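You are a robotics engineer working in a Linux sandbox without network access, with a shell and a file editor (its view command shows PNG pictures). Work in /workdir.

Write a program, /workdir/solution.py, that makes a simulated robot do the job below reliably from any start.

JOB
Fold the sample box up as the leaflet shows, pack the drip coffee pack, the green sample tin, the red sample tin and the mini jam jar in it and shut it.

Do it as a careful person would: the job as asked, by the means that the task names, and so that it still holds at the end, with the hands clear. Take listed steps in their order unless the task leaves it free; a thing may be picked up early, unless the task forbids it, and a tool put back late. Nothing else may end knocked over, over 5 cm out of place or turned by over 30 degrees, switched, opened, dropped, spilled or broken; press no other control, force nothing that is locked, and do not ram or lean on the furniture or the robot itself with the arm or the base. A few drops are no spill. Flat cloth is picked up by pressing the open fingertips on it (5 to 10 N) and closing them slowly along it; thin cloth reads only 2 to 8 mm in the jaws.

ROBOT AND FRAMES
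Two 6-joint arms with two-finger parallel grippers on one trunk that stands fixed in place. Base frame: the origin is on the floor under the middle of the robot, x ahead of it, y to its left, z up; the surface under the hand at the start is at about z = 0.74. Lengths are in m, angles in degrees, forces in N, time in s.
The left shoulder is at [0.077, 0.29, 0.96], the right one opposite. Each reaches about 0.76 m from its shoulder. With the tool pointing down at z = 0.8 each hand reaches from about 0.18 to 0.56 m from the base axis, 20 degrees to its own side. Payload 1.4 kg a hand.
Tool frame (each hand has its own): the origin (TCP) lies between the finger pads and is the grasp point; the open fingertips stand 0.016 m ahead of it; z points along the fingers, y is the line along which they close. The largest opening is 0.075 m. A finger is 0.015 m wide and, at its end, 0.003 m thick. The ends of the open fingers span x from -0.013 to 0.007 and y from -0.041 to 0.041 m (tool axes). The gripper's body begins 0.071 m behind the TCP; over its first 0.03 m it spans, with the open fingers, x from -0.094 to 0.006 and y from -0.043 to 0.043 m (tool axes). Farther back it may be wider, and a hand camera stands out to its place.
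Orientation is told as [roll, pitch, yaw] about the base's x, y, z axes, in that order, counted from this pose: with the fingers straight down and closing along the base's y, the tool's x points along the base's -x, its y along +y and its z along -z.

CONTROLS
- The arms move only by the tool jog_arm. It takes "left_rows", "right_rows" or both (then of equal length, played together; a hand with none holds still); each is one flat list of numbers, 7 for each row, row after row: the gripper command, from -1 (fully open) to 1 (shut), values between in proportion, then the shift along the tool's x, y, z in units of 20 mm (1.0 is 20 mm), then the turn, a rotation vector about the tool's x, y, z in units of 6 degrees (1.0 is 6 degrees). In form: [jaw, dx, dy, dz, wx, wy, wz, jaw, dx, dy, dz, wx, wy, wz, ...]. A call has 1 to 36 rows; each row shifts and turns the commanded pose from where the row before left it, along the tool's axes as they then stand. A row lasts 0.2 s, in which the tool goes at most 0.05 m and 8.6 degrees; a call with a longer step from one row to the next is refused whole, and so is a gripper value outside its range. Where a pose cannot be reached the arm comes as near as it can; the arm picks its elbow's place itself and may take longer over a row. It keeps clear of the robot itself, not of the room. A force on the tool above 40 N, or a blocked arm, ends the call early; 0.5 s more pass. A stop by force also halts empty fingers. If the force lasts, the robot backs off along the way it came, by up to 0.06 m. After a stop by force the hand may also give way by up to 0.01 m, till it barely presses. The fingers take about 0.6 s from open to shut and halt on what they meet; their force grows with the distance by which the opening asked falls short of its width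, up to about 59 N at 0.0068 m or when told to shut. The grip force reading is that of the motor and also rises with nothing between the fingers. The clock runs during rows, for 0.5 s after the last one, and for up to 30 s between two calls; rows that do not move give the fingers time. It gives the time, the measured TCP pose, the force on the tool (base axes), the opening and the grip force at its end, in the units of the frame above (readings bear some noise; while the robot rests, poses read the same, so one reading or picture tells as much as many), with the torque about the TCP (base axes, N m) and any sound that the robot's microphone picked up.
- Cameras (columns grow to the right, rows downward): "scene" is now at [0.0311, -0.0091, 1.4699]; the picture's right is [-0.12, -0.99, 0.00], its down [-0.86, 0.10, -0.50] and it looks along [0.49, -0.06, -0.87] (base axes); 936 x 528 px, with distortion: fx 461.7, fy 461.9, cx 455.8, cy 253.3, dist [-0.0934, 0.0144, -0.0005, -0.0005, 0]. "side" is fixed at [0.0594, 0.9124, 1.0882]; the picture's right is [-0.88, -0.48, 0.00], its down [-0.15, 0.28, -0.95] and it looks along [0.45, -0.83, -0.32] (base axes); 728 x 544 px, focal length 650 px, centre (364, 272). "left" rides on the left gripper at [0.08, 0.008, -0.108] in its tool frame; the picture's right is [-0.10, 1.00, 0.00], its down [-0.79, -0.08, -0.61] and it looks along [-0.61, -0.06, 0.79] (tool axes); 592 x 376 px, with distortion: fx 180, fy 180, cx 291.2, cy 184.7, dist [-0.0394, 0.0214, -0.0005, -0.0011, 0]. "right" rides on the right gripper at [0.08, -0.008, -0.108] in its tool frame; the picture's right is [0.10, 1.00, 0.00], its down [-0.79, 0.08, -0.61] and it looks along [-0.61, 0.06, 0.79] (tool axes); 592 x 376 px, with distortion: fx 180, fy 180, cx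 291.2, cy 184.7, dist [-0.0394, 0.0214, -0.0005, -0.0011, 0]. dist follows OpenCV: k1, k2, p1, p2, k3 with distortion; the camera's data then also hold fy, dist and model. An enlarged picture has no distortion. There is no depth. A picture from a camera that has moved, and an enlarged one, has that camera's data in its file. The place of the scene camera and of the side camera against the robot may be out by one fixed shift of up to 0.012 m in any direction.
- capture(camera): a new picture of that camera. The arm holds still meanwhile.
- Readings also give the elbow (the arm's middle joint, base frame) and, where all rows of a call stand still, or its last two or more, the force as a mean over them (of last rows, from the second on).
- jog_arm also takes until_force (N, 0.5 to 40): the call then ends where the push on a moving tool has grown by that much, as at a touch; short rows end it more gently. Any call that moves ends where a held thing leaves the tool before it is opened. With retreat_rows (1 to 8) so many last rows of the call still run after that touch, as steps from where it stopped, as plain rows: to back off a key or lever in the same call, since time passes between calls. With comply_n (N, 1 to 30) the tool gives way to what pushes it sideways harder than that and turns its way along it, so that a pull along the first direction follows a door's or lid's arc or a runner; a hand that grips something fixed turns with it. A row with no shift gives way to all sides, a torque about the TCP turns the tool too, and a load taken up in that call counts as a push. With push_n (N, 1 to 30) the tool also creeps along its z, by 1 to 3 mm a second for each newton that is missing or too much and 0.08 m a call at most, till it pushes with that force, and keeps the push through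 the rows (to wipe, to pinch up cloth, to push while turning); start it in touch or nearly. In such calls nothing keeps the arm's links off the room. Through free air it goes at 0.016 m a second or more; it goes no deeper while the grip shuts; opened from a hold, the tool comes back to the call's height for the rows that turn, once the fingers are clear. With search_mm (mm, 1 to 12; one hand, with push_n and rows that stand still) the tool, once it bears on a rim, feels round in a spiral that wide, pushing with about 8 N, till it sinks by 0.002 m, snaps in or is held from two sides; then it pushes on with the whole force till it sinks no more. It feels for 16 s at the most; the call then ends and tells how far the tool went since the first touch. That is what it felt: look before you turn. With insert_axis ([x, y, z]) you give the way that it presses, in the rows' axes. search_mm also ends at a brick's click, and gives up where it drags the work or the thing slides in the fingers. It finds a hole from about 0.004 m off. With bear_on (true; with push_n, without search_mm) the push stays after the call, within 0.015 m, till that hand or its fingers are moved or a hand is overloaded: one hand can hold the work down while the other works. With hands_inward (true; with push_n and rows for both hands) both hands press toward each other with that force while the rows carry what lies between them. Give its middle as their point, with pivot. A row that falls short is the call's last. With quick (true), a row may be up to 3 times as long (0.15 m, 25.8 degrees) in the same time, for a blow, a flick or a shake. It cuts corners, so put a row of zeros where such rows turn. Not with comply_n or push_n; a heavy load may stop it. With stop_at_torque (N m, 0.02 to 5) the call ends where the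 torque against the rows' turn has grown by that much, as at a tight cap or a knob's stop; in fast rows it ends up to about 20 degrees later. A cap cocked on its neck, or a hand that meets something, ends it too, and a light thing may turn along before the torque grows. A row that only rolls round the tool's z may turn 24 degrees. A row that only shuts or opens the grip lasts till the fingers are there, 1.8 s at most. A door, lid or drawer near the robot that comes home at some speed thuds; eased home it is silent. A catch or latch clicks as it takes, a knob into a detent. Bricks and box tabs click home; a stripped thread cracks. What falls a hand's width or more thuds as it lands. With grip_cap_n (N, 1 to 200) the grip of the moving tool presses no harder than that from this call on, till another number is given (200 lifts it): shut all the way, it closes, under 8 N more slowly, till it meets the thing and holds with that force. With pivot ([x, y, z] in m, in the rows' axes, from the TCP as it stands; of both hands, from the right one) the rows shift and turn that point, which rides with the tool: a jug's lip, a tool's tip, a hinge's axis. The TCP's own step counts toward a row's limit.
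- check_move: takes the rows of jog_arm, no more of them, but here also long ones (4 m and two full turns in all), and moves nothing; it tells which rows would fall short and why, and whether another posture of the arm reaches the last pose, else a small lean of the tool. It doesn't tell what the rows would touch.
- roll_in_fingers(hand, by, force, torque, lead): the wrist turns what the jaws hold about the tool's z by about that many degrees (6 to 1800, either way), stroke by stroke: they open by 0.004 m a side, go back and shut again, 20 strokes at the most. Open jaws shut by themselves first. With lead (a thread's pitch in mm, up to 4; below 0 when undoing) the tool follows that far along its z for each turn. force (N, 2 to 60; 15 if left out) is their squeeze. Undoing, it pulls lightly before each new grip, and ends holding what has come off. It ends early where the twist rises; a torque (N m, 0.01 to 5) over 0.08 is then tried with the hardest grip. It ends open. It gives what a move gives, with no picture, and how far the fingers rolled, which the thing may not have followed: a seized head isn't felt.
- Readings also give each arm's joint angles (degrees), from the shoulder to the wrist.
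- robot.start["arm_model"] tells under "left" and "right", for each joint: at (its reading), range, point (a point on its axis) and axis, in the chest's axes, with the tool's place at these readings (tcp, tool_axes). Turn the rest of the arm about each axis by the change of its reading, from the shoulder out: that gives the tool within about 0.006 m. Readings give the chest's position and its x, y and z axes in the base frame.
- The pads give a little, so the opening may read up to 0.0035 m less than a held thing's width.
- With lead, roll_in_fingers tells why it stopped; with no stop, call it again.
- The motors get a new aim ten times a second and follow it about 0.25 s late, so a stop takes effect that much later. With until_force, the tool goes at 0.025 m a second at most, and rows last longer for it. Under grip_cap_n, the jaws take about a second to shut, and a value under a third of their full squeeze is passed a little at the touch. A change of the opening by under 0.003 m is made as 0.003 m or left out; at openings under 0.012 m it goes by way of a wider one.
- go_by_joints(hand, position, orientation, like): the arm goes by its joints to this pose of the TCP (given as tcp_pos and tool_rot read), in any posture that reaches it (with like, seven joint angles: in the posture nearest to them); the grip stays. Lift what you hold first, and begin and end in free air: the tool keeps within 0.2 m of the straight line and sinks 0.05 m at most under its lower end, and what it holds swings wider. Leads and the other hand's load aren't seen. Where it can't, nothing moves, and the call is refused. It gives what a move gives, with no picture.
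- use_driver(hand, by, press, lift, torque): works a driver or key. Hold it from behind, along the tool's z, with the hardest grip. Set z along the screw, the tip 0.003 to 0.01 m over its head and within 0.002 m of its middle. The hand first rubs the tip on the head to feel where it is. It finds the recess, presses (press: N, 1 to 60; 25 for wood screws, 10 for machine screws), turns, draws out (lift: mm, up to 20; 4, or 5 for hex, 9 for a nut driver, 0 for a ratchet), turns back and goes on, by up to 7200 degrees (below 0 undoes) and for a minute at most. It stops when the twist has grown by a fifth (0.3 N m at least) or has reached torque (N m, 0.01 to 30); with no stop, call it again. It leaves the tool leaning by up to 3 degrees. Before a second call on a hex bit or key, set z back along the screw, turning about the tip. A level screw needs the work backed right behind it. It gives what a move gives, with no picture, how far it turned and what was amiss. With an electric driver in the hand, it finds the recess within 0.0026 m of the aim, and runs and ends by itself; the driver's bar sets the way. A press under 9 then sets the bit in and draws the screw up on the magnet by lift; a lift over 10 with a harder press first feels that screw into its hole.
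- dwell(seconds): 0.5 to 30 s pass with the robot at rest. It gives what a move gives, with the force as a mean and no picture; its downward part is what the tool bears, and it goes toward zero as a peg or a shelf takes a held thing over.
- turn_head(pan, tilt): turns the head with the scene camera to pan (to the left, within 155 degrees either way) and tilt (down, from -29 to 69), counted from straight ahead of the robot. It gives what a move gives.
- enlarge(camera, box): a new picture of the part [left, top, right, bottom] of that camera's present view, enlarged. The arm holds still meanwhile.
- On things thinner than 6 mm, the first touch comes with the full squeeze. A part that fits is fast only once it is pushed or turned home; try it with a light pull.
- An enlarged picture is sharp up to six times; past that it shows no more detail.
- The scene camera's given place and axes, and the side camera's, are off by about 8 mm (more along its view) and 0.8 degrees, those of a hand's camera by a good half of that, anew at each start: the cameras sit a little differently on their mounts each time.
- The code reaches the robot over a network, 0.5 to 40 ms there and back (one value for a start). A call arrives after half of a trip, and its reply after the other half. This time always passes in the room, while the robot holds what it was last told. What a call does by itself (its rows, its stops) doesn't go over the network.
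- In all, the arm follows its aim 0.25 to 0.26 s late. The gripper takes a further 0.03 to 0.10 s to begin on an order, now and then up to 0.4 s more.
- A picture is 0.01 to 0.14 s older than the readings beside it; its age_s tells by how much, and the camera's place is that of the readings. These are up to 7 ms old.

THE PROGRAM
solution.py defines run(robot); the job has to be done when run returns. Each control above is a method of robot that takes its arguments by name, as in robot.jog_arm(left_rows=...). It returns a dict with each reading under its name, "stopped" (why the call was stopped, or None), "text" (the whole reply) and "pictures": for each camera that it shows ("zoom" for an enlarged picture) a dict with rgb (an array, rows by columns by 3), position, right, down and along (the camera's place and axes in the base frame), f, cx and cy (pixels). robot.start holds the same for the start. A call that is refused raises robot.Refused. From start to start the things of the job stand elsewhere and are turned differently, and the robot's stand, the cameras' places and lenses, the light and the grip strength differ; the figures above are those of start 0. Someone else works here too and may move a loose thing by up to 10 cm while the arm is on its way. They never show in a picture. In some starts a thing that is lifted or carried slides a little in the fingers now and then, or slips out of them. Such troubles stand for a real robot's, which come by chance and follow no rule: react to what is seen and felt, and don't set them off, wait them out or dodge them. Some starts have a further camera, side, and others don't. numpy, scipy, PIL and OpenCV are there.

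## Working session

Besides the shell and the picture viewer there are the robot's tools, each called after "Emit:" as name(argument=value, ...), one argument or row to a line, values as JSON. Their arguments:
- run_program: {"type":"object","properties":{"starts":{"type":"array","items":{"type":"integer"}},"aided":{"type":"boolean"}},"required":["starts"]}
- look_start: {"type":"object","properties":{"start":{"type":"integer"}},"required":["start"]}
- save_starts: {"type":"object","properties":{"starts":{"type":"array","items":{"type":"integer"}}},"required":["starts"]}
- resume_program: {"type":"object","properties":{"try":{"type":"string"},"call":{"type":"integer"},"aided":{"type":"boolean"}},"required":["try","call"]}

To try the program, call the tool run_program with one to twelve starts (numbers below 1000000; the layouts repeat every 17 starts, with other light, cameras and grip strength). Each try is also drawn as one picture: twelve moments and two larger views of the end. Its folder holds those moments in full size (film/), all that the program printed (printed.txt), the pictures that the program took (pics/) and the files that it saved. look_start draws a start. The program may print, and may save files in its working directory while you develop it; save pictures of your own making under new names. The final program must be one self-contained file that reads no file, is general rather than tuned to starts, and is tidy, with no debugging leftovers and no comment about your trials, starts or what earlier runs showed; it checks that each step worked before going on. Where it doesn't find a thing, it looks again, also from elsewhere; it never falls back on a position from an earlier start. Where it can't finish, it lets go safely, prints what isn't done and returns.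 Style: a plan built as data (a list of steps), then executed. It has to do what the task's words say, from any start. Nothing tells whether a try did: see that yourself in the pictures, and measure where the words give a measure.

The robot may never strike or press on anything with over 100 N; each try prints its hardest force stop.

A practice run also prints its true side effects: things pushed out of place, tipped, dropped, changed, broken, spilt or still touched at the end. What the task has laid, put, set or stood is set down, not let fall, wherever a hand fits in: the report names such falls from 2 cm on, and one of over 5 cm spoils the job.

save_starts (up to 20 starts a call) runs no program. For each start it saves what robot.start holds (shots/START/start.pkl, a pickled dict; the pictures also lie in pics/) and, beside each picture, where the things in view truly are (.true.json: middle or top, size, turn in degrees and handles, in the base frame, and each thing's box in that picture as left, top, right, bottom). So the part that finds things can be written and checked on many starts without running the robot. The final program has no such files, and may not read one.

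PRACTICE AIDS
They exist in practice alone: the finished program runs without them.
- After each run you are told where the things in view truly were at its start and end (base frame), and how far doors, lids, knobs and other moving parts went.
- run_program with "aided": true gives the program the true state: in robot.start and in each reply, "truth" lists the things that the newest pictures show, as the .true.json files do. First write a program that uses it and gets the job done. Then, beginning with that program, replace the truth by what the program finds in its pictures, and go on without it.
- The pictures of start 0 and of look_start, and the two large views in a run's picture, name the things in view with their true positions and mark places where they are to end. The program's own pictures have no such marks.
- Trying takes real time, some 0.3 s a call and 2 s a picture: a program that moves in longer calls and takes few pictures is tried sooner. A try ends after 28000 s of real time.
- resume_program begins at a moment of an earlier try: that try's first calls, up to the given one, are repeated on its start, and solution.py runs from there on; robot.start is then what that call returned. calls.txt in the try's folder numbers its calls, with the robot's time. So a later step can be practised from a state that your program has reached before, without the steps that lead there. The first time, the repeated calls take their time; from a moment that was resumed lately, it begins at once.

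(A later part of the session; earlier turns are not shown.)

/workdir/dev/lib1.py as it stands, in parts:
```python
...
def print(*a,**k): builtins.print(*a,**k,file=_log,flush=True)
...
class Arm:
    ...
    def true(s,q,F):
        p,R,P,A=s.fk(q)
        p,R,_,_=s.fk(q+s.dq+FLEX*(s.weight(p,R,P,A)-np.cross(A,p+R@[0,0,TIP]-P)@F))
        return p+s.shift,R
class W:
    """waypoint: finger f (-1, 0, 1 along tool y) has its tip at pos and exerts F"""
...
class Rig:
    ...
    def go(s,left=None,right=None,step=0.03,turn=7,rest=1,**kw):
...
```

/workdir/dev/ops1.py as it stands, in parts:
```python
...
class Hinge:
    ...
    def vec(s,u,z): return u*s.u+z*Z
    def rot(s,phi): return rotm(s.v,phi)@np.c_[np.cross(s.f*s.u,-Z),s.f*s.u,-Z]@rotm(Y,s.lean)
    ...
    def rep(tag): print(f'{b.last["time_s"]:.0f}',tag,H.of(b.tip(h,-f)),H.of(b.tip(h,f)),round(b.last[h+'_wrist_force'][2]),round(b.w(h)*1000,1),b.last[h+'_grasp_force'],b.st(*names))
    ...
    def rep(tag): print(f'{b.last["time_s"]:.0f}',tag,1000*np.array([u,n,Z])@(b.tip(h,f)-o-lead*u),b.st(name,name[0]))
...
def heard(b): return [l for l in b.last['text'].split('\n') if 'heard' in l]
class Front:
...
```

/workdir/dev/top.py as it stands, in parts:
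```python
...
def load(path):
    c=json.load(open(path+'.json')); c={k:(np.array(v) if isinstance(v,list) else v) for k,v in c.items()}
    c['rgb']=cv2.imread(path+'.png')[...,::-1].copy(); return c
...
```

```bash
cd /workdir; cat dev/lib1.py
```

```text
import numpy as np, pickle, glob, builtins
from scipy.spatial.transform import Rotation as Rot
np.set_printoptions(precision=1,suppress=True,linewidth=200)
_log=open('log.txt','w')
def print(*a,**k): builtins.print(*a,**k,file=_log,flush=True)
X,Y,Z=np.eye(3); HANDS=('left','right'); TIP=0.016; OPEN=0.075
def rotm(ax,deg): return Rot.from_rotvec(np.radians(deg)*np.array(ax,float)/np.linalg.norm(ax)).as_matrix()
def rpy(r,p,y): return Rot.from_euler('xyz',[r,p,y],degrees=True).as_matrix()@np.diag([-1.,1,-1])
def torpy(R): return Rot.from_matrix(R@np.diag([-1.,1,-1])).as_euler('xyz',degrees=True)
def cs(d): return np.cos(np.radians(d)),np.sin(np.radians(d))
def tr(r): return {t['name'].replace('sample box ',''):t for t in r.get('truth',[])}
SH={'left side':'L','right side':'R','left front ear':'LFe','right front ear':'RFe','left back ear':'LBe','right back ear':'RBe','front wall':'F','wall top':'T','inner wall':'I','back wall':'B','lid':'Lid','lid flap':'Fl','left lid wing':'LW','right lid wing':'RW'}
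KQ=np.array([80,80,80,10,10,10.]); FLEX=np.array([.03,.03,.03,.55,.55,.55])
class Arm:
    def __init__(s,start,h):
        m=start['arm_model'][h]; k=[0,1,3,4,5,6]
        s.at=np.array(m['at'])[k]; s.lim=np.array(m['range'])[k]
        s.pt=np.array(m['point'])[k]+start['chest position']; s.ax=np.array(m['axis'])[k]; s.ax/=np.linalg.norm(s.ax,axis=1)[:,None]
        s.p0=np.array(m['tcp'])+start['chest position']; s.R0=Rot.from_matrix(np.array(m['tool_axes']).T).as_matrix()
        s.dq=np.zeros(6); s.shift=np.zeros(3)
    def fk(s,q):
        R=np.eye(3); t=np.zeros(3); P=[];A=[]
        Q=Rot.from_rotvec(np.radians(q-s.at)[:,None]*s.ax).as_matrix()
        for i in range(6):
            P.append(R@s.pt[i]+t); A.append(R@s.ax[i])
            t=t+R@(s.pt[i]-Q[i]@s.pt[i]); R=R@Q[i]
        return R@s.p0+t,R@s.R0,np.array(P),np.array(A)
    def ik(s,p,R,q=None,it=60):
        q=np.array(s.at if q is None else q,float)
        for _ in range(it):
            p1,R1,P,A=s.fk(q)
            e=np.r_[p-p1,0.2*Rot.from_matrix(R@R1.T).as_rotvec()]
            if np.linalg.norm(e)<5e-5: break
            J=np.r_[np.cross(A,p1-P).T,0.2*A.T]
            dq=np.degrees(np.linalg.solve(J.T@J+2e-5*np.eye(6),J.T@e))
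            q=np.clip(q+dq*min(1,25/np.abs(dq).max()),s.lim[:,0],s.lim[:,1])
        return q,np.linalg.norm(e)
    def weight(s,p,R,P,A):
        pts=np.array([(P[1]+P[2])/2,(P[2]+P[3])/2,P[4],P[5],p+R@[-0.03,0,-0.09]]); m=np.array([1.47,.98,.47,.4,.75])
        return np.array([-9.81*np.cross(A[j],pts[max(j-1,0):]-P[j])[:,2]@m[max(j-1,0):] for j in range(6)])
    def command(s,p,R,F,pt,q,T=np.zeros(3)):
        q,e=s.ik(p-s.shift,R,q); p1,R1,P,A=s.fk(q)
        tau=np.cross(A,pt-s.shift-P)@F+A@T; s.qm=q-s.dq-FLEX*(s.weight(p1,R1,P,A)-tau)
        return s.qm+np.degrees(tau/KQ),q,e
    def true(s,q,F):
        p,R,P,A=s.fk(q)
        p,R,_,_=s.fk(q+s.dq+FLEX*(s.weight(p,R,P,A)-np.cross(A,p+R@[0,0,TIP]-P)@F))
        return p+s.shift,R
class W:
    """waypoint: finger f (-1, 0, 1 along tool y) has its tip at pos and exerts F"""
    def __init__(s,pos,R,w=OPEN,f=0,F=(0,0,0),n=1,jaw=None,fp=None,T=(0,0,0)):
        s.T=np.array(T,float); s.f=f
        s.tip=np.array(pos,float); s.R=R; s.p=s.tip-R@[0,f*w/2,TIP]; s.F=np.array(F,float); s.n=n
        s.jaw=1-2*w/OPEN if jaw is None else jaw; s.fp=s.tip if fp is None else fp
class Rig:
    def __init__(s,robot,cal=None):
        s.r=robot; s.last=robot.start; s.rec=[]; s.truth={}
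        s.cmd={h:s.read(h) for h in HANDS}; s.F={h:np.zeros(3) for h in HANDS}; s.trim={h:np.zeros(6) for h in HANDS}
        s.jaw={h:1-2*min(s.last[h+'_opening'],OPEN)/OPEN for h in HANDS}; s.start=robot.start; s.way={}; s.lost={h:True for h in HANDS}
        if s.last['time_s']>0:
            for f in sorted(glob.glob('/workdir/runs/*/rec.pkl'))[::-1]:
                rec=pickle.load(open(f,'rb'))
                m=[(abs(r.get('time_s',-9)-s.last['time_s']),i) for i,(c,r) in enumerate(rec) if abs(r.get('time_s',-9)-s.last['time_s'])<1.0 and all(np.allclose(r[h+'_tcp_pos'],s.last[h+'_tcp_pos'],atol=5e-3) for h in HANDS)]
                if m: s.cmd,s.F,s.trim,s.jaw,s.truth,s.start=rec[min(m)[1]][0]; print('resumed',f,min(m)); break
            else: print('no record')
        s.start={k:s.start[k] for k in ('arm_model','chest position')}
        s.arm={h:Arm(s.start,h) for h in HANDS}; s.note(s.last)
        if cal:
            for h,x in pickle.load(open(cal,'rb')).items(): s.arm[h].dq=x[:6]; s.arm[h].shift=x[15:18]/1000
    def note(s,r):
        s.last={**s.last,**r}; s.truth={**s.truth,**tr(r)}
        s.rec.append(((dict(s.cmd),dict(s.F),dict(s.trim),dict(s.jaw),s.truth,s.start),{k:v for k,v in s.last.items() if k not in('pictures','truth','text','arm_model')})); pickle.dump(s.rec,open('rec.pkl','wb')); return r
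    def read(s,h): return np.array(s.last[h+'_tcp_pos']),rpy(*s.last[h+'_tool_rot'])
    def q(s,h): return np.array(s.last[h+'_joint angles'])[[0,1,3,4,5,6]]
    def w(s,h): return s.last[h+'_opening']
    def pose(s,h): return s.arm[h].true(s.q(h),s.F[h])
    def tip(s,h,f=0): p,R=s.pose(h); return p+R@[0,f*s.w(h)/2,TIP]
    def go(s,left=None,right=None,step=0.03,turn=7,rest=1,**kw):
        ways={h:w for h,w in (('left',left),('right',right)) if w}; rows={h:[] for h in ways}; q={h:s.q(h) for h in ways}
        for i in range(max(map(len,ways.values()))):
            seg={}
            for h,ws in ways.items():
                w=ws[min(i,len(ws)-1)]; qc,q[h],e=s.arm[h].command(w.p,w.R,w.F,w.fp,q[h],w.T)
                if e>0.003: raise RuntimeError(f'ik {h} {i} {e:.3f} {q[h]}')
                p1,R1=s.arm[h].fk(qc+s.trim[h])[:2]; p,R=s.cmd[h]; rv=Rot.from_matrix(R.T@R1).as_rotvec()
                seg[h]=(p1-p,rv,R,w.jaw,max(w.n,int(np.ceil(max(np.linalg.norm(p1-p)/step,np.degrees(np.linalg.norm(rv))/turn)))))
                s.cmd[h]=(p1,R1); s.F[h]=w.F; s.jaw[h]=w.jaw; s.way[h]=w
            n=max(v[4] for v in seg.values())
            for h,(d,rv,R,jaw,_) in seg.items():
                for k in range(n):
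                    rows[h].append([float(np.clip(jaw,-1,1)),*(R.T@d/n/0.02),*(np.degrees(rv/n)/6)]); R=R@Rot.from_rotvec(rv/n).as_matrix()
        for h in rows: rows[h]+=[[rows[h][-1][0],0,0,0,0,0,0]]*rest
        return s.play(rows,**kw)
    def play(s,rows,**kw):
        for i in range(0,max(map(len,rows.values())),36):
            r=s.last=s.r.jog_arm(**{h+'_rows':[float(x) for r in v[i:i+36] for x in r] for h,v in rows.items()},**kw)
            odd={k:v for k,v in r.items() if ('reach' in k or 'sound' in k or 'heard' in k or k=='stopped') and v}
            if odd: print('   !!',' '.join(map(str,odd.values()))[:100])
            if r['stopped'] or any('reach' in k for k in odd):
                for h in rows: s.cmd[h]=s.read(h); s.F[h]=np.zeros(3); s.lost[h]=True
                s.note(r); return False
        s.note(r); return True
    def jump(s,h,w):
        qc,q,e=s.arm[h].command(w.p,w.R,w.F,w.fp,s.q(h))
        if e>0.003: raise RuntimeError(f'ik {h} {e:.3f} {q}')
        p,R=s.arm[h].fk(qc)[:2]; r=s.r.go_by_joints(hand=h,position=p.tolist(),orientation=torpy(R).tolist(),like=np.insert(qc,2,0).tolist())
        s.cmd[h]=(p,R); s.F[h]=w.F; s.way[h]=w; s.lost[h]=False; s.trim[h]=np.zeros(6); s.note(r)
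        if r['stopped']: print('   !!',r['stopped'][:100])
        print('jump',h,(s.read(h)[0]-p)*1000,s.q(h)-qc)
    def grip(s,h,w,n=5,**kw):
        s.jaw[h]=1-2*w/OPEN; return s.play({h:[[s.jaw[h],0,0,0,0,0,0]]*n},**kw)
    def settle(s,h,tol=0.002):
        w=s.way[h]; A=s.arm[h]
        for _ in range(3):
            p,R=s.pose(h)
            if np.linalg.norm(p-w.p)<tol: break
            s.trim[h]=s.trim[h]+0.7*(A.command(w.p,w.R,w.F,w.fp,s.q(h))[0]-s.q(h)); w.n=1; s.go(**{h:[w]})
    def track(s,h,ws,gain=0.85,rep=None,off=np.zeros(3),tol=0.005,most=0.06,tries=3,**kw):
        for w in ws:
            n=getattr(w,'free',np.zeros(3))
            for k in range(tries):
                off=off-n*(n@off); p=w.p; w.p=p+off; w.off=off
                ok=s.go(**{h:[w]},rest=0,step=0.02,**kw); w.p=p
                if rep: rep(w)
                if not ok and 'held' not in str(s.last['stopped']): return off
                e=w.tip-s.tip(h,w.f); e-=n*(n@e); off=off+gain*e; off=off*min(1,most/np.linalg.norm(off))
                if np.linalg.norm(e)<tol: break
        return off
    def st(s,*names):
        t=s.truth; b=t['sample box']
        return f"box {b['centre'][0]:.3f} {b['centre'][1]:.3f} y{b['yaw']:.0f} t{b['tilt']} "+' '.join(f"{v}={t[k]['now']:.0f}" for k,v in SH.items() if k in t and (v in names or not names and abs(t[k]['now'])>1))
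    def box(s):
        t=s.truth['sample box']; return np.r_[t['centre'][:2],0.7415],rotm(Z,t['yaw'])
    def ang(s,k): return s.truth[{v:k for k,v in SH.items()}[k]]['now']
    def cap(s,cam): return s.note(s.r.capture(camera=cam))['pictures'][cam]
    def zoom(s,cam,pt,half):
        if not hasattr(s,'cams'): s.cams={}
        if cam not in s.cams: s.cams[cam]=s.cap(cam)
        c=s.cams[cam]; d=np.array(pt)-c['position']; z=d@c['along']
        u=c['cx']+c['f']*(d@c['right'])/z; v=c['cy']+c['f']*(d@c['down'])/z
        H,W_=c['rgb'].shape[:2]; hw=c['f']*half/z; hh=hw*H/W_
        u=np.clip(u,hw,W_-hw); v=np.clip(v,hh,H-hh)
        return s.note(s.r.enlarge(camera=cam,box=[int(u-hw),int(v-hh),int(u+hw),int(v+hh)]))
```

```bash
cd /workdir; cat dev/ops1.py
```

```text
PAN={'R':((0.0865,0),(1,0),0.0505,1),'L':((-0.0865,0),(-1,0),0.0505,-1),'RW':((0.0815,0.218),(1,0),0.0427,1),'LW':((-0.0815,0.218),(-1,0),0.0427,-1),'Fl':((0,0.2778),(0,1),0.0417,1),'I':((0,-0.1294),(0,-1),0.054,-1),'F':((0,-0.079),(0,-1),0.052,-1)}
class Hinge:
    def __init__(s,b,name,along=0.):
        c,Rb=b.box(); o,u,s.L,s.f=PAN[name]; s.u=Rb@np.r_[u,0]; s.v=np.cross(s.u,Z); s.o=c+Rb@(np.r_[o,0]+along*np.abs([u[1],u[0],0])); s.name=name; s.lean={'L':-15,'F':-15,'I':-11}.get(name,0)
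    def at(s,u,z): return s.o+u*s.u+z*Z
    def vec(s,u,z): return u*s.u+z*Z
    def rot(s,phi): return rotm(s.v,phi)@np.c_[np.cross(s.f*s.u,-Z),s.f*s.u,-Z]@rotm(Y,s.lean)
    def of(s,p): return 1000*np.array([s.u,Z])@(p-s.o)
def angle(b,name): return b.ang('T')+b.ang('I') if name=='I' else b.ang(name)
def span(L,d,t,phi):
    if t-phi<90: return L*cs(t-phi)[0]+d*cs(phi)[0]+0.0015
    return (d*cs(t)[1]+0.0015)/cs(t-phi)[1]
def stroke(b,name,along=0,h='left',N=22,phi1=40,hold=0,tmax=138):
    H=Hinge(b,name,along); f=H.f; L=H.L; top=0.0015; t=angle(b,name); c,s=cs(t); names=('T','I','F') if name=='I' else (name,)
    def rep(tag): print(f'{b.last["time_s"]:.0f}',tag,H.of(b.tip(h,-f)),H.of(b.tip(h,f)),round(b.last[h+'_wrist_force'][2]),round(b.w(h)*1000,1),b.last[h+'_grasp_force'],b.st(*names))
    phi0=np.interp(t,[7,8,35,70],[-2.3,-0.5,1,12]); d=min(0.045,(OPEN-0.0045-L*cs(t-phi0)[0])/cs(phi0)[0]); cap=12
    R=H.rot(phi0); mid=H.at(-d+(0.0375 if phi0<-2 else 0),0); b.trim[h]*=0
    if np.linalg.norm(b.tip(h,-f)-H.at(-d,0.012))>0.04: b.go(**{h:[W(b.tip(h,-f)*[1,1,0]+Z*0.82,b.pose(h)[1],OPEN,-f),W(H.at(-d,0.075),R,OPEN,-f)]})
    if b.lost[h]: b.jump(h,W(H.at(-d,0.02),R,OPEN,-f))
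    b.go(**{h:[W(H.at(-d,0.009),R,OPEN,-f)]}); b.settle(h)
    b.go(**{h:[W(H.at(-d,top),R,OPEN,-f,-7*Z,fp=H.at(0.0375-d,0),n=2),W(H.at(-d,top),R,OPEN,-f,-(N+2)*Z,fp=mid,n=3)]}); b.trim[h]*=0; rep(f'{name} press {d*1000:.0f}')
    P=b.tip(h,-f); d=min(d+0.002,-H.of(P)[0]/1000); w=span(L,d,t,phi0); hh=L*cs(t-phi0)[1]-d*cs(phi0)[1]
    b.go(**{h:[W(P,R,w,-f,-(N+2)*Z,fp=mid,jaw=1-2*(w-0.006)/OPEN,n=4)]},rest=3,grip_cap_n=cap); rep(f'shut {w*1000:.0f}'); ws=[]
    for phi in phi0+(phi1-phi0)*np.array([.06,.17,.3,.43,.56,.68,.79,.88,.95,.985,1]):
        t=max(t,min(135,phi+np.degrees(np.arcsin(min(1,(d*cs(phi)[1]+hh)/L))))); t=min(t,phi+75); w=span(L,d,t,phi)
        ws.append(W(P,H.rot(phi),w,-f,-N*Z,jaw=1-2*max(w-0.007,span(L,d,tmax,phi))/OPEN))
        if tmax<130 and t>tmax-8: break
    ok=b.go(**{h:ws},step=0.02,turn=8,grip_cap_n=cap); rep(f'roll {t:.0f} {w*1000:.0f}')
    if tmax<130:
        w=span(L,d,tmax,phi); ok=b.go(**{h:[W(P,H.rot(phi),w,-f,-N*Z,n=3)]},step=0.02,turn=8,grip_cap_n=18,rest=2); rep(f'set {w*1000:.0f} {phi:.0f}')
    elif ok and t-phi>42:
        ws=[]
        for t in np.linspace(t,138,6)[1:]:
            w=span(L,d,t,phi); ws.append(W(P,H.rot(phi),w,-f,-N*Z,jaw=1-2*max(0.013,w-0.007)/OPEN))
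        ok=b.go(**{h:ws},step=0.02,turn=8,grip_cap_n=18,rest=2); rep(f'close {w*1000:.0f}')
        if hold and angle(b,name)>122: b.note(b.r.dwell(seconds=hold)); rep('held')
    w=b.w(h); P=b.tip(h,-f); back=max(phi0,4)
    b.go(**{h:[W(P,H.rot(phi-(phi-back)*k/8),w+(OPEN-w)*k/4,-f,-N*Z*0.6) for k in range(1,5)]+[W(P,H.rot(back),OPEN,-f,-8*Z),W(P,H.rot(back),OPEN,-f),W(P+0.008*Z,H.rot(back),OPEN,-f)]},step=0.02); rep('off')
def fold(b,name,goal,along=0,**kw):
    for k in range(5):
        if angle(b,name)>=goal: break
        stroke(b,name,along,**kw)
def drag(b,h,pos,goal,yaw,N=8):
    c,Rb=b.box(); R=Rb@rpy(0,0,-90); P=c+Rb@np.r_[pos,0.0015]; b.trim[h]*=0
    b.go(**{h:[W(P+0.06*Z,R),W(P+0.008*Z,R),W(P,R,F=-N*Z,n=3)]}); b.cap(h)
    for k in range(3):
        c,Rb=b.box(); P=b.tip(h); R=b.pose(h)[1]; Q=rotm(Z,yaw)@Rb.T; P1=np.r_[goal,0.7415]+Q@(P-c); dv=P1-P; dist=np.linalg.norm(dv)
        print('drag',b.st('F'))
        if dist<0.006: break
        R=rpy(0,0,torpy(R)[2]); F=-N*Z+0.5*N*dv/dist
        b.go(**{h:[W(P,R,F=F),W(P1,Q@R,F=F,n=5),W(P1,Q@R,F=-N*Z)]},step=0.015)
    P=b.tip(h); b.go(**{h:[W(P,R),W(P+0.07*Z,R)]}); print('dragged',b.st('F'))
def hold(b,h,pos,R,N=18,w=0.05):
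    c,Rb=b.box(); P=c+Rb@np.r_[pos,0.0015]; R=Rb@R; b.trim[h]*=0
    if b.lost[h] or Rot.from_matrix(R.T@b.pose(h)[1]).magnitude()>1: b.jump(h,W(P+0.1*Z,R,w))
    b.go(**{h:[W(P+0.07*Z,R,w),W(P+0.01*Z,R,w),W(P,R,w,0,-4*Z,n=2)]}); P=b.tip(h)
    b.go(**{h:[W(P,R,w,0,-N*Z)]},step=0.015); print('hold',(P-c)*1000,b.last[h+'_wrist_force'])
    return lambda: b.go(**{h:[W(P,R,w),W(P+0.07*Z,R,w)]})
def ear(b,name,far=0.014,r=0.034,w=0.045):
    c,Rb=b.box(); s=1 if name[0]=='R' else -1; e=1 if name[1]=='B' else -1; h='left' if e>0 else 'right'
    o=c+Rb@[s*0.0865,e*0.076,0]; u=Rb@[0,e,0]; n=Rb@[-s,0,0]; R=Rb@rpy(0,-30*(e<0),90); f=-np.sign(R[:,1]@n); R=rotm(np.cross(n,Z),6)@R; lead=0.0065 if e>0 else 0.016
    def at(U,N,FU=0,FN=0,z=0.01): return W(o+(U+lead)*u+N*n+z*Z,R,w,f,FU*u+FN*n)
    def rep(tag): print(f'{b.last["time_s"]:.0f}',tag,1000*np.array([u,n,Z])@(b.tip(h,f)-o-lead*u),b.st(name,name[0]))
    b.trim[h]*=0
    if b.lost[h] or Rot.from_matrix(R.T@b.pose(h)[1]).magnitude()>1: b.jump(h,at(r,-0.022,z=0.09))
    b.go(**{h:[at(r,-0.022,z=0.07),at(r,-0.02,z=0.013)]}); b.settle(h,0.004); rep('near'); b.trim[h]*=0
    b.go(**{h:[at(r,-0.005)]+[at(r*cs(t)[0],r*cs(t)[1],-2.2*cs(t)[1],2.2*cs(t)[0]) for t in range(15,91,15)]},step=0.02); rep(90)
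    b.go(**{h:[at(-0.006,r,-2.2),at(-far,r-0.001,-2.4)]},step=0.02,rest=2); rep(120)
    b.go(**{h:[at(-0.002,r,-1.2),at(0.012,r,-0.5),at(0.026,r-0.004),at(0.028,r-0.004,z=0.07)]},step=0.025); rep('off')
def park(b,h):
    rise(b,h,0.87); b.jump(h,W((0.27,0.44 if h=='left' else -0.2,0.92),rpy(0,0,0)))
def rise(b,h,z=0.83,w=None): b.go(**{h:[W(b.tip(h)*[1,1,0]+Z*z,b.pose(h)[1],b.w(h) if w is None else w)]})
def clamp(b,h='left',y=0.03,N=17):
    c,Rb=b.box(); R=Rb@rotm(Y,2)@rpy(0,-15,-90); b.trim[h]*=0; at=lambda x,z:c+Rb@[x,y,z]
    b.jump(h,W(at(-0.095,0.09),R,0.05)); b.go(**{h:[W(at(-0.093,0.012),R,0.05)]}); b.settle(h,0.003); b.trim[h]*=0
    b.go(**{h:[W(at(-0.09,0.009),R,0.03),W(at(-0.087,0.008),R,0.012),W(at(-0.0865,0.007),R,0.,n=5)]},grip_cap_n=20); print('clamp',Rb.T@(b.tip(h)-c)*1000,b.w(h),b.st('L','LFe'))
    P=b.tip(h); P[2]=0.743; b.go(**{h:[W(P,R,0,0,-N*Z)]},step=0.015); print('clamp',Rb.T@(b.tip(h)-c)*1000,torpy(Rb.T@b.pose(h)[1]),b.last[h+'_wrist_force'],b.st('L','LFe'))
def heard(b): return [l for l in b.last['text'].split('\n') if 'heard' in l]
class Front:
    def __init__(s,b,h='right'):
        s.b=b; s.h=h; s.H=Hinge(b,'F',-0.04); s.H.lean=-28
    def rep(s,w=None):
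        b,h,H,f=s.b,s.h,s.H,s.H.f
        print(f'{b.last["time_s"]:.0f}',getattr(w,'tag',w),H.of(b.tip(h,-f)).round(),H.of(b.tip(h,f)).round(),(H.of(b.tip(h,b.way[h].f))-H.of(b.way[h].tip)).round(),round(b.w(h)*1000),round(b.last[h+'_grasp_force']),b.st('F','T','I','L','R','LFe','RFe')[18:],H.of(H.o+getattr(w,'off',0)).round(),*heard(b))
    def one(s,t,a,r,psi,Fn,w=0,Ft=0):
        V=lambda d:np.array(cs(d)); H=s.H
        p=0.0504*V(t)+0.0066*V(t+min(90,max(a/2,a-18)))+r*V(t+a)-0.003*V(t+a+90)
        x=W(H.at(*p),H.rot(-psi),w,-H.f,H.vec(*(Fn*V(t+a+90)+Ft*V(t+a)))); x.tag=f'{t},{a:.0f}'; return x
    def under(s):
        b,h,H=s.b,s.h,s.H; a0=angle(b,'I'); e=0.057+0.0505*cs(a0)[0]; R=H.rot(-48); z=max(0.003,0.0505*cs(a0)[1]-0.012)
        b.jump(h,W(H.at(e+0.025,0.06),R,0.004))
        b.go(**{h:[W(H.at(e+0.02,0.03),R,0),W(H.at(e+0.005,z),R,0)]}); b.settle(h,0.003); s.rep('near'); b.trim[h]*=0
        b.go(**{h:[W(H.at(e-0.008,z),R,0)]},step=0.01); s.rep('touch')
    def crease(s):
        H=s.H; R=H.rot(-48)
        s.b.go(**{s.h:[W(H.at(0.088,0.016),R,0,0,H.vec(-2,3)),W(H.at(0.076,0.028),R,0,0,H.vec(-4,4)),W(H.at(0.066,0.034),R,0,0,H.vec(-5,3))]},step=0.01); s.rep('creased')
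    def leave(s):
        H=s.H; R=H.rot(-48); s.b.go(**{s.h:[W(H.at(0.1,0.02),R,0),W(H.at(0.135,0.02),R,0),W(H.at(0.135,0.09),R,0)]}); s.rep('left')
    def sweep(s):
        b,h=s.b,s.h
        s.off=b.track(h,[s.one(*v) for v in [(10,52,.038,48,3),(22,56,.039,48,3.8,0.015),(35,65,.04,48,4,0.04),(46,72,.041,54,4,0.045)]],rep=s.rep,most=0.03)
    def two(s,t,a,r,Fz,gap=0):
        V=lambda d:np.array(cs(d)); H=s.H; psi=90-t
        p=0.0504*V(t)+0.0066*V(t+min(90,a-18))+r*V(t+a)-0.003*V(t+a+90); w=(V(t-90)@-p)+0.0015+gap
        x=W(H.at(*p),H.rot(-psi),w,-H.f,H.vec(0,-Fz)); x.tag=f'{t},{a} w{w*1000:.0f}'; return x
    def pair(s,t,a,r,sF,Fn,M=0.28,lean=-28):
        V=lambda d:np.array(cs(d)); cr=lambda a,b:a[0]*b[1]-a[1]*b[0]; H=s.H; H.lean=lean
        p=0.0504*V(t)+0.0066*V(t+min(90,a-max(a/6,a/4-6)))+r*V(t+a)-0.002*V(t+a+90); q=sF*V(t)-0.004*V(t+90); d=q-p; psi=-np.degrees(np.arctan2(d[1],d[0]))
        F1=Fn*V(t+a+90); F2=max(0,M-cr(p,F1))/sF*V(t+90)
        x=W(H.at(*q),H.rot(-psi),np.hypot(*d),H.f,H.vec(*(F1+F2)),T=np.cross(H.vec(*-d),H.vec(*F1))); x.tag=f'{t},{a} psi{psi:.0f} w{np.hypot(*d)*1000:.0f}'; return x
    def capture(s):
        b,h=s.b,s.h
        off=b.track(h,[s.pair(*v) for v in [(55,72,.041,.043,3.5,.24),(65,62,.041,.043,2.5,.24),(74,56,.042,.042,2,.24),(80,58,.042,.041,2.3,.24)]],rep=s.rep,off=s.off,tol=0.003,most=0.02,tries=2,grip_cap_n=200)
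        off=b.track(h,[s.pair(*v) for v in [(80,74,.042,.04,4.5,.2,-25),(80,88,.037,.04,7,.17,-20),(81,97,.028,.043,10,.17,-15)]],rep=s.rep,off=off,tol=0.004,most=0.012,tries=1)
        b.track(h,[s.two(*v) for v in [(83,106,.02,14),(85,118,.016,17),(86,132,.015,17),(88,146,.017,14),(89,160,.021,10),(90,174,.03,6)]],rep=s.rep,off=off*0.5,tol=0.004,most=0.008,tries=1,grip_cap_n=200)
        b.zoom('side',b.box()[0]-0.05*Y,0.12)
    def latch(s):
        b,h,H=s.b,s.h,s.H; H.lean=-15; f=H.f
        def at(z,psi,w,n=1,Fz=0): return W(H.at(0.003,z),H.rot(-psi),w,f,H.vec(0,-Fz),n=n)
        b.go(**{h:[at(0.022,0,0.032,3)]}); s.rep('open')
        b.go(**{h:[at(0.006,0,0.032,3)]}); s.rep('down')
        b.go(**{h:[at(0.006,0,0.02,3),at(0.006,0,0.014,2),at(0.006,0,0.006,3)]},grip_cap_n=20,rest=3); s.rep('shut')
        for psi in (6,12,0,-8):
            if heard(b): break
            b.go(**{h:[at(0.006,psi,0.006,3)]},grip_cap_n=20,rest=3); s.rep(f'roll {psi}')
        b.go(**{h:[at(0.006,0,0.03,3)]}); s.rep('open')
```

```bash
cd /workdir; ls runs/066_start12 runs/066_start12/*/ | head -50; cat runs/066_start12/log.txt | cut -c1-200; tail -12 runs/066_start12/calls.txt | cut -c1-150; cat dev/last.sh; cat shots/12/pics/000_scene.true.json | python3 -c "
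import json,sys
for t in json.load(sys.stdin): print(t)" | cut -c1-400 | head -30
```

```text
runs/066_start12:
calls.txt
film
film.png
log.txt
printed.txt
rec.pkl
solution.py

runs/066_start12/film/:
00_260s.png
01_260s.png
02_275s.png
03_275s.png
04_275s.png
05_275s.png
06_290s.png
07_290s.png
08_290s.png
09_290s.png
10_295s.png
11_295s.png
resumed /workdir/runs/065_start12/rec.pkl (0.0, 19)
282 open [-30.  26.] [ 2. 25.] [-1.  3.] 32 1  t0 L=90 R=90 LFe=90 RFe=90 F=88 T=94 I=51 [0. 0.]
284 down [-31.  20.] [ 1. 20.] [-2. 14.] 32 2  t0 L=90 R=90 LFe=90 RFe=90 F=89 T=95 I=53 [0. 0.]
286 shut [-16.  18.] [ 2. 17.] [-1. 11.] 18 17  t0 L=89 R=89 LFe=90 RFe=90 F=89 T=81 I=86 [0. 0.]
288 roll 6 [-11.  18.] [ 2. 16.] [-1. 10.] 13 18  t0 L=88 R=88 LFe=90 RFe=90 F=89 T=72 I=101 [0. 0.]
290 roll 12 [-12.  18.] [ 2. 15.] [-1.  9.] 15 20  t0 L=88 R=88 LFe=90 RFe=90 F=89 T=70 I=102 [0. 0.]
292 roll 0 [-12.  16.] [ 1. 16.] [-2. 10.] 13 16  t0 L=88 R=88 LFe=90 RFe=90 F=89 T=71 I=102 [0. 0.]
294 roll -8 [-9. 16.] [ 2. 17.] [-1. 11.] 11 17  t0 L=88 R=88 LFe=90 RFe=90 F=90 T=70 I=110 [0. 0.]
295 open [-19.   7.] [10.  8.] [7. 2.] 30 0  t0 L=88 R=88 LFe=90 RFe=90 F=90 T=70 I=109 [0. 0.]
166 277.8 s jog_arm
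167 278.7 s jog_arm
168 279.9 s jog_arm
169 281.1 s jog_arm
170 282.5 s jog_arm
171 283.8 s jog_arm
172 286.5 s jog_arm
173 288.3 s jog_arm
174 290.0 s jog_arm
175 291.7 s jog_arm
176 294.0 s jog_arm
177 295.3 s jog_arm
d=$(ls -d /workdir/runs/* | tail -1); echo $d; cat $d/log.txt | cut -c1-${1:-200}
time_s
things
```

```bash
cd /workdir; python3 -c "
import json
d=json.load(open('shots/12/pics/000_scene.true.json'))
for t in d['things']: print(t)" | cut -c1-420 | head -30
```

```text
{'name': 'sample box', 'centre': [0.353, 0.104, 0.741], 'size': [0.173, 0.158, 0.003], 'yaw': 1.0, 'tilt': 0, 'foot_top_z': [0.74, 0.743], 'box': [296, 271, 397, 382]}
{'name': 'drip coffee pack', 'centre': [0.291, -0.306, 0.754], 'size': [0.076, 0.05, 0.028], 'yaw': -16.0, 'tilt': 0, 'foot_top_z': [0.74, 0.768], 'box': [549, 271, 585, 315]}
{'name': 'sample box inside', 'top': [0.353, 0.105, 0.743], 'size': [0.146, 0.121], 'yaw': 1.0}
{'name': 'sample tin', 'centre': [0.35, -0.15, 0.754], 'size': [0.052, 0.052, 0.029], 'yaw': 6.0, 'tilt': 0, 'foot_top_z': [0.74, 0.769], 'box': [463, 270, 491, 302]}
{'name': 'sample tin', 'centre': [0.428, -0.322, 0.754], 'size': [0.052, 0.052, 0.029], 'yaw': -27.0, 'tilt': 0, 'foot_top_z': [0.74, 0.769], 'box': [533, 217, 561, 245]}
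{'name': 'mini jam jar', 'centre': [0.236, -0.138, 0.757], 'size': [0.043, 0.043, 0.034], 'yaw': -81.0, 'tilt': 0, 'foot_top_z': [0.74, 0.774], 'box': [477, 329, 503, 358]}
{'name': 'sample box left front ear', 'centre': [0.244, -0.004, 0.741], 'handles': [[0.255, -0.026, 0.741]], 'moves': 'turns', 'axis': [-1.0, -0.02, 0.0], 'pivot': [0.243, 0.026, 0.741], 'now': -0.0, 'shut_open': [90.0, 0.0], 'box': [395, 347, 433, 382]}
{'name': 'sample box left side', 'centre': [0.242, 0.101, 0.741], 'moves': 'turns', 'axis': [-0.02, 1.0, 0.0], 'pivot': [0.267, 0.102, 0.741], 'now': 0.0, 'shut_open': [90.0, 0.0], 'box': [308, 353, 402, 409]}
{'name': 'sample box front wall', 'centre': [0.356, -0.001, 0.741], 'moves': 'turns', 'axis': [-1.0, -0.02, 0.0], 'pivot': [0.355, 0.025, 0.741], 'now': -0.0, 'shut_open': [90.0, 0.0], 'box': [376, 268, 425, 355]}
{'name': 'sample box wall top', 'centre': [0.356, -0.029, 0.741], 'moves': 'turns', 'axis': [-1.0, -0.02, 0.0], 'pivot': [0.356, -0.025, 0.741], 'now': -0.0, 'shut_open': [90.0, 0.0], 'box': [402, 264, 427, 345]}
{'name': 'sample box inner wall', 'centre': [0.357, -0.057, 0.741], 'handles': [[0.357, -0.074, 0.741]], 'moves': 'turns', 'axis': [-1.0, -0.02, 0.0], 'pivot': [0.356, -0.032, 0.741], 'now': -0.0, 'shut_open': [90.0, 0.0], 'box': [404, 259, 453, 344]}
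{'name': 'sample box left back ear', 'centre': [0.24, 0.205, 0.741], 'handles': [[0.249, 0.227, 0.741]], 'moves': 'turns', 'axis': [1.0, 0.02, 0.0], 'pivot': [0.24, 0.177, 0.741], 'now': 0.0, 'shut_open': [90.0, 0.0], 'box': [276, 381, 313, 414]}
{'name': 'sample box back wall', 'centre': [0.351, 0.208, 0.741], 'moves': 'turns', 'axis': [1.0, 0.02, 0.0], 'pivot': [0.352, 0.183, 0.741], 'now': -0.0, 'shut_open': [90.0, 0.0], 'box': [268, 292, 308, 389]}
{'name': 'sample box right front ear', 'centre': [0.467, 0.001, 0.741], 'handles': [[0.463, -0.022, 0.741]], 'moves': 'turns', 'axis': [-1.0, -0.02, 0.0], 'pivot': [0.467, 0.03, 0.741], 'now': -0.0, 'shut_open': [90.0, 0.0], 'box': [376, 247, 403, 269]}
{'name': 'sample box right side', 'centre': [0.465, 0.106, 0.741], 'moves': 'turns', 'axis': [0.02, -1.0, 0.0], 'pivot': [0.44, 0.105, 0.741], 'now': 0.0, 'shut_open': [90.0, 0.0]}
{'name': 'sample box right back ear', 'centre': [0.463, 0.21, 0.741], 'handles': [[0.458, 0.231, 0.741]], 'moves': 'turns', 'axis': [1.0, 0.02, 0.0], 'pivot': [0.464, 0.182, 0.741], 'now': 0.0, 'shut_open': [90.0, 0.0], 'box': [266, 271, 293, 299]}
```

View /workdir/runs/066_start12/film.png

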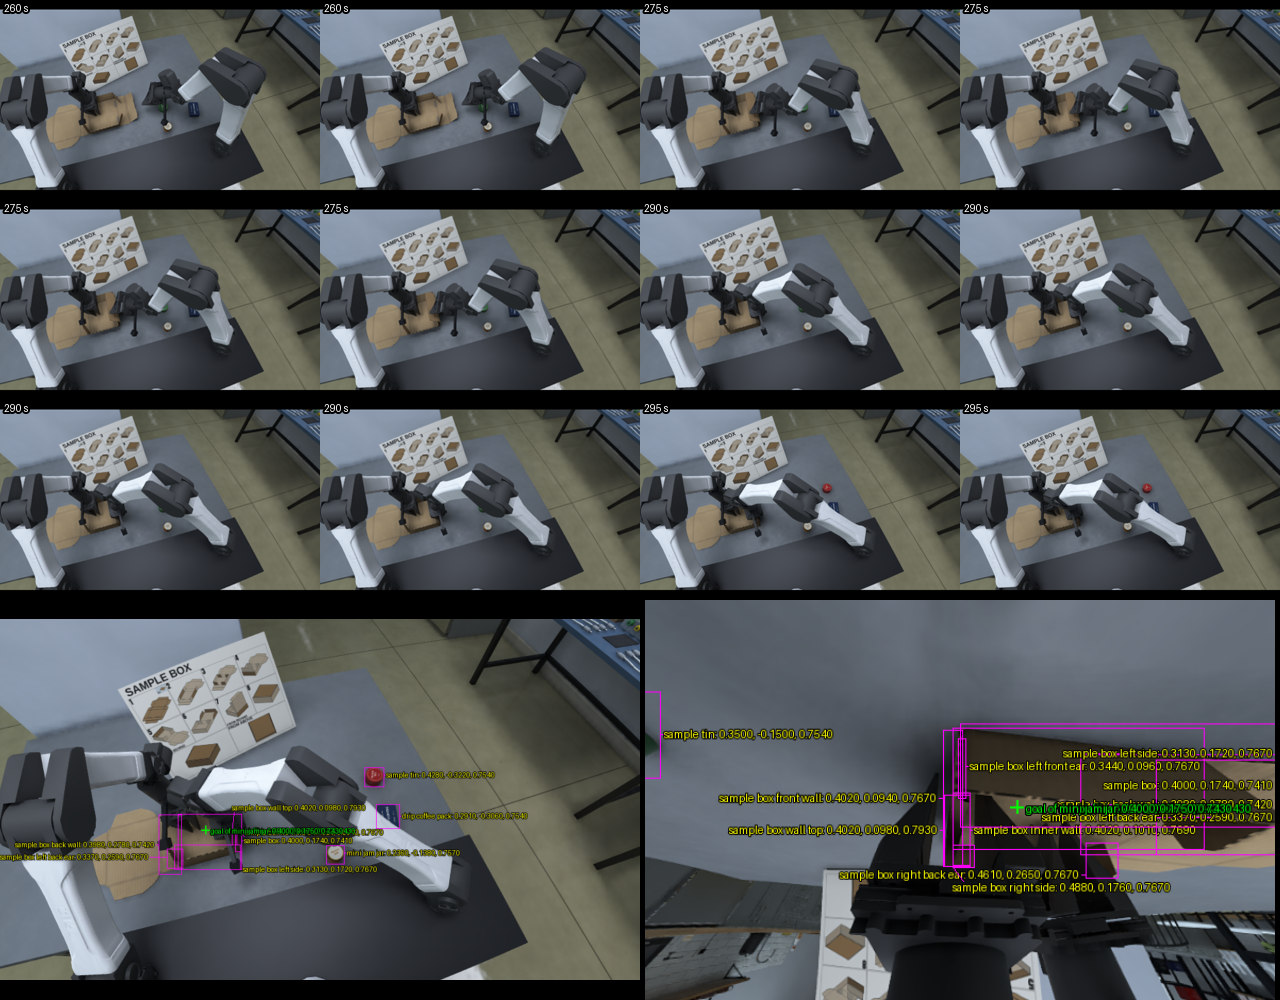

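```bash
cd /workdir; cat > /tmp/body.py <<'E'
def run(robot):
    b=Rig(robot,'/workdir/runs/021_start12/cal.pkl')
    s=Front(b); h,H=s.h,s.H; H.lean=-15; f=H.f
    def at(z,psi,w,n=1,Fz=0): return W(H.at(0.003,z),H.rot(-psi),w,f,H.vec(0,-Fz),n=n)
    b.go(**{h:[at(0.008,-4,0.03,3)]}); s.rep('open')
    for cap in (20,30,45):
        b.go(**{h:[at(0.008,-4,0.014,2),at(0.008,-4,0.0,3)]},grip_cap_n=cap,rest=4); s.rep(f'shut {cap}')
        if heard(b): break
    b.go(**{h:[at(0.008,-4,0.03,3)]}); s.rep('open')
    b.cap('right')
E
cat dev/lib1.py dev/ops1.py /tmp/body.py > solution.py
```

```text
(no output)
```

Emit:
resume_program(
  try="066_start12",
  call=177,
  aided=true,
)

```text
start 12: the program ran to its end; ended at 305 s after 6 calls; force stops 0; side effects: sb box is still touched; sb box front is still touched; sb box inner is still touched; picture: runs/067_start12/film.png
truly, at the start (base frame, m): sample box middle [0.353, 0.104, 0.741], turned 1.0 degrees; drip coffee pack middle [0.291, -0.306, 0.754], turned -16.0 degrees; sample box inside top [0.353, 0.105, 0.743], turned 1.0 degrees; sample tin middle [0.35, -0.15, 0.754], turned 6.0 degrees; sample tin middle [0.428, -0.322, 0.754], turned -27.0 degrees; mini jam jar middle [0.236, -0.138, 0.757], turned -81.0 degrees; sample box left front ear middle [0.244, -0.004, 0.741], turned to -0.0 degrees (shut 90.0, open 0.0); sample box left side middle [0.242, 0.101, 0.741], turned to 0.0 degrees (shut 90.0, open 0.0); sample box front wall middle [0.356, -0.001, 0.741], turned to -0.0 degrees (shut 90.0, open 0.0); sample box wall top middle [0.356, -0.029, 0.741], turned to -0.0 degrees (shut 90.0, open 0.0); sample box inner wall middle [0.357, -0.057, 0.741], turned to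 -0.0 degrees (shut 90.0, open 0.0); sample box left back ear middle [0.24, 0.205, 0.741], turned to 0.0 degrees (shut 90.0, open 0.0); sample box back wall middle [0.351, 0.208, 0.741], turned to -0.0 degrees (shut 90.0, open 0.0); sample box right front ear middle [0.467, 0.001, 0.741], turned to -0.0 degrees (shut 90.0, open 0.0); sample box right side middle [0.465, 0.106, 0.741], turned to 0.0 degrees (shut 90.0, open 0.0); sample box right back ear middle [0.463, 0.21, 0.741], turned to 0.0 degrees (shut 90.0, open 0.0)
truly, at the end (base frame, m): sample box middle [0.4, 0.174, 0.741], turned 1.0 degrees; drip coffee pack middle [0.291, -0.306, 0.754], turned -16.0 degrees; sample box inside top [0.4, 0.176, 0.743], turned 1.0 degrees; sample tin middle [0.35, -0.15, 0.754], turned 6.0 degrees; sample tin middle [0.428, -0.322, 0.754], turned -27.0 degrees; mini jam jar middle [0.236, -0.138, 0.757], turned -81.0 degrees; sample box left front ear middle [0.344, 0.097, 0.767], turned to 89.5 degrees (shut 90.0, open 0.0); sample box inner wall middle [0.402, 0.109, 0.771], turned to 89.3 degrees (shut 90.0, open 0.0); sample box front wall middle [0.402, 0.094, 0.767], turned to 88.2 degrees (shut 90.0, open 0.0); sample box wall top middle [0.402, 0.097, 0.793], turned to 69.2 degrees (shut 90.0, open 0.0); sample box back wall middle [0.398, 0.278, 0.742], turned to 0.0 degrees (shut 90.0, open 0.0); sample box left side middle [0.313, 0.172, 0.767], turned to 88.2 degrees (shut 90.0, open 0.0); sample box right back ear middle [0.461, 0.265, 0.767], turned to 60.3 degrees (shut 90.0, open 0.0); sample box right side middle [0.488, 0.176, 0.767], turned to 88.2 degrees (shut 90.0, open 0.0); sample box left back ear middle [0.337, 0.259, 0.767], turned to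 66.4 degrees (shut 90.0, open 0.0); sample box lid middle [0.396, 0.377, 0.742], turned to -0.0 degrees (shut 90.0, open 0.0)
truly, parts that move: sample box left front ear turns from 90 (shut) to 0 (open) degrees: -0 at the start, -0 to 90 on the way, 89.5 at the end; sample box left side turns from 90 (shut) to 0 (open) degrees: 0 at the start, 0 to 90.2 on the way, 88.2 at the end; sample box front wall turns from 90 (shut) to 0 (open) degrees: -0 at the start, -0 to 90.5 on the way, 88.2 at the end; sample box wall top turns from 90 (shut) to 0 (open) degrees: -0 at the start, -0 to 96.4 on the way, 69.2 at the end; sample box inner wall turns from 90 (shut) to 0 (open) degrees: -0 at the start, -0 to 111.9 on the way, 89.3 at the end; sample box left back ear turns from 90 (shut) to 0 (open) degrees: 0 at the start, 0 to 66.5 on the way, 66.4 at the end; sample box back wall turns from 90 (shut) to 0 (open) degrees: -0 at the start, -0 to -0 on the way, 0 at the end; sample box right front ear turns from 90 (shut) to 0 (open) degrees: -0 at the start, -0 to -0 on the way, -0 at the end
```

```bash
cd /workdir; sh dev/last.sh 160 | grep -v "^jump" | head -50
```

```text
/workdir/runs/067_start12
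resumed /workdir/runs/066_start12/rec.pkl (0.0, 8)
297 open [-26.   7.] [4. 9.] [1. 1.] 30 0  t0 L=88 R=88 LFe=90 RFe=90 F=90 T=70 I=109 [0. 0.]
299 shut 20 [-7.  8.] [2. 9.] [-1.  1.] 9 31  t0 L=88 R=88 LFe=90 RFe=90 F=90 T=70 I=110 [0. 0.]
301 shut 30 [-8.  9.] [1. 9.] [-2.  1.] 9 34  t0 L=88 R=88 LFe=90 RFe=90 F=90 T=68 I=112 [0. 0.]
304 shut 45 [-8.  9.] [1. 9.] [-2.  1.] 9 42  t0 L=88 R=88 LFe=90 RFe=90 F=90 T=68 I=112 [0. 0.]
305 open [-28.  12.] [ 2. 13.] [-1.  5.] 30 1  t0 L=88 R=88 LFe=90 RFe=90 F=88 T=69 I=89 [0. 0.]
```

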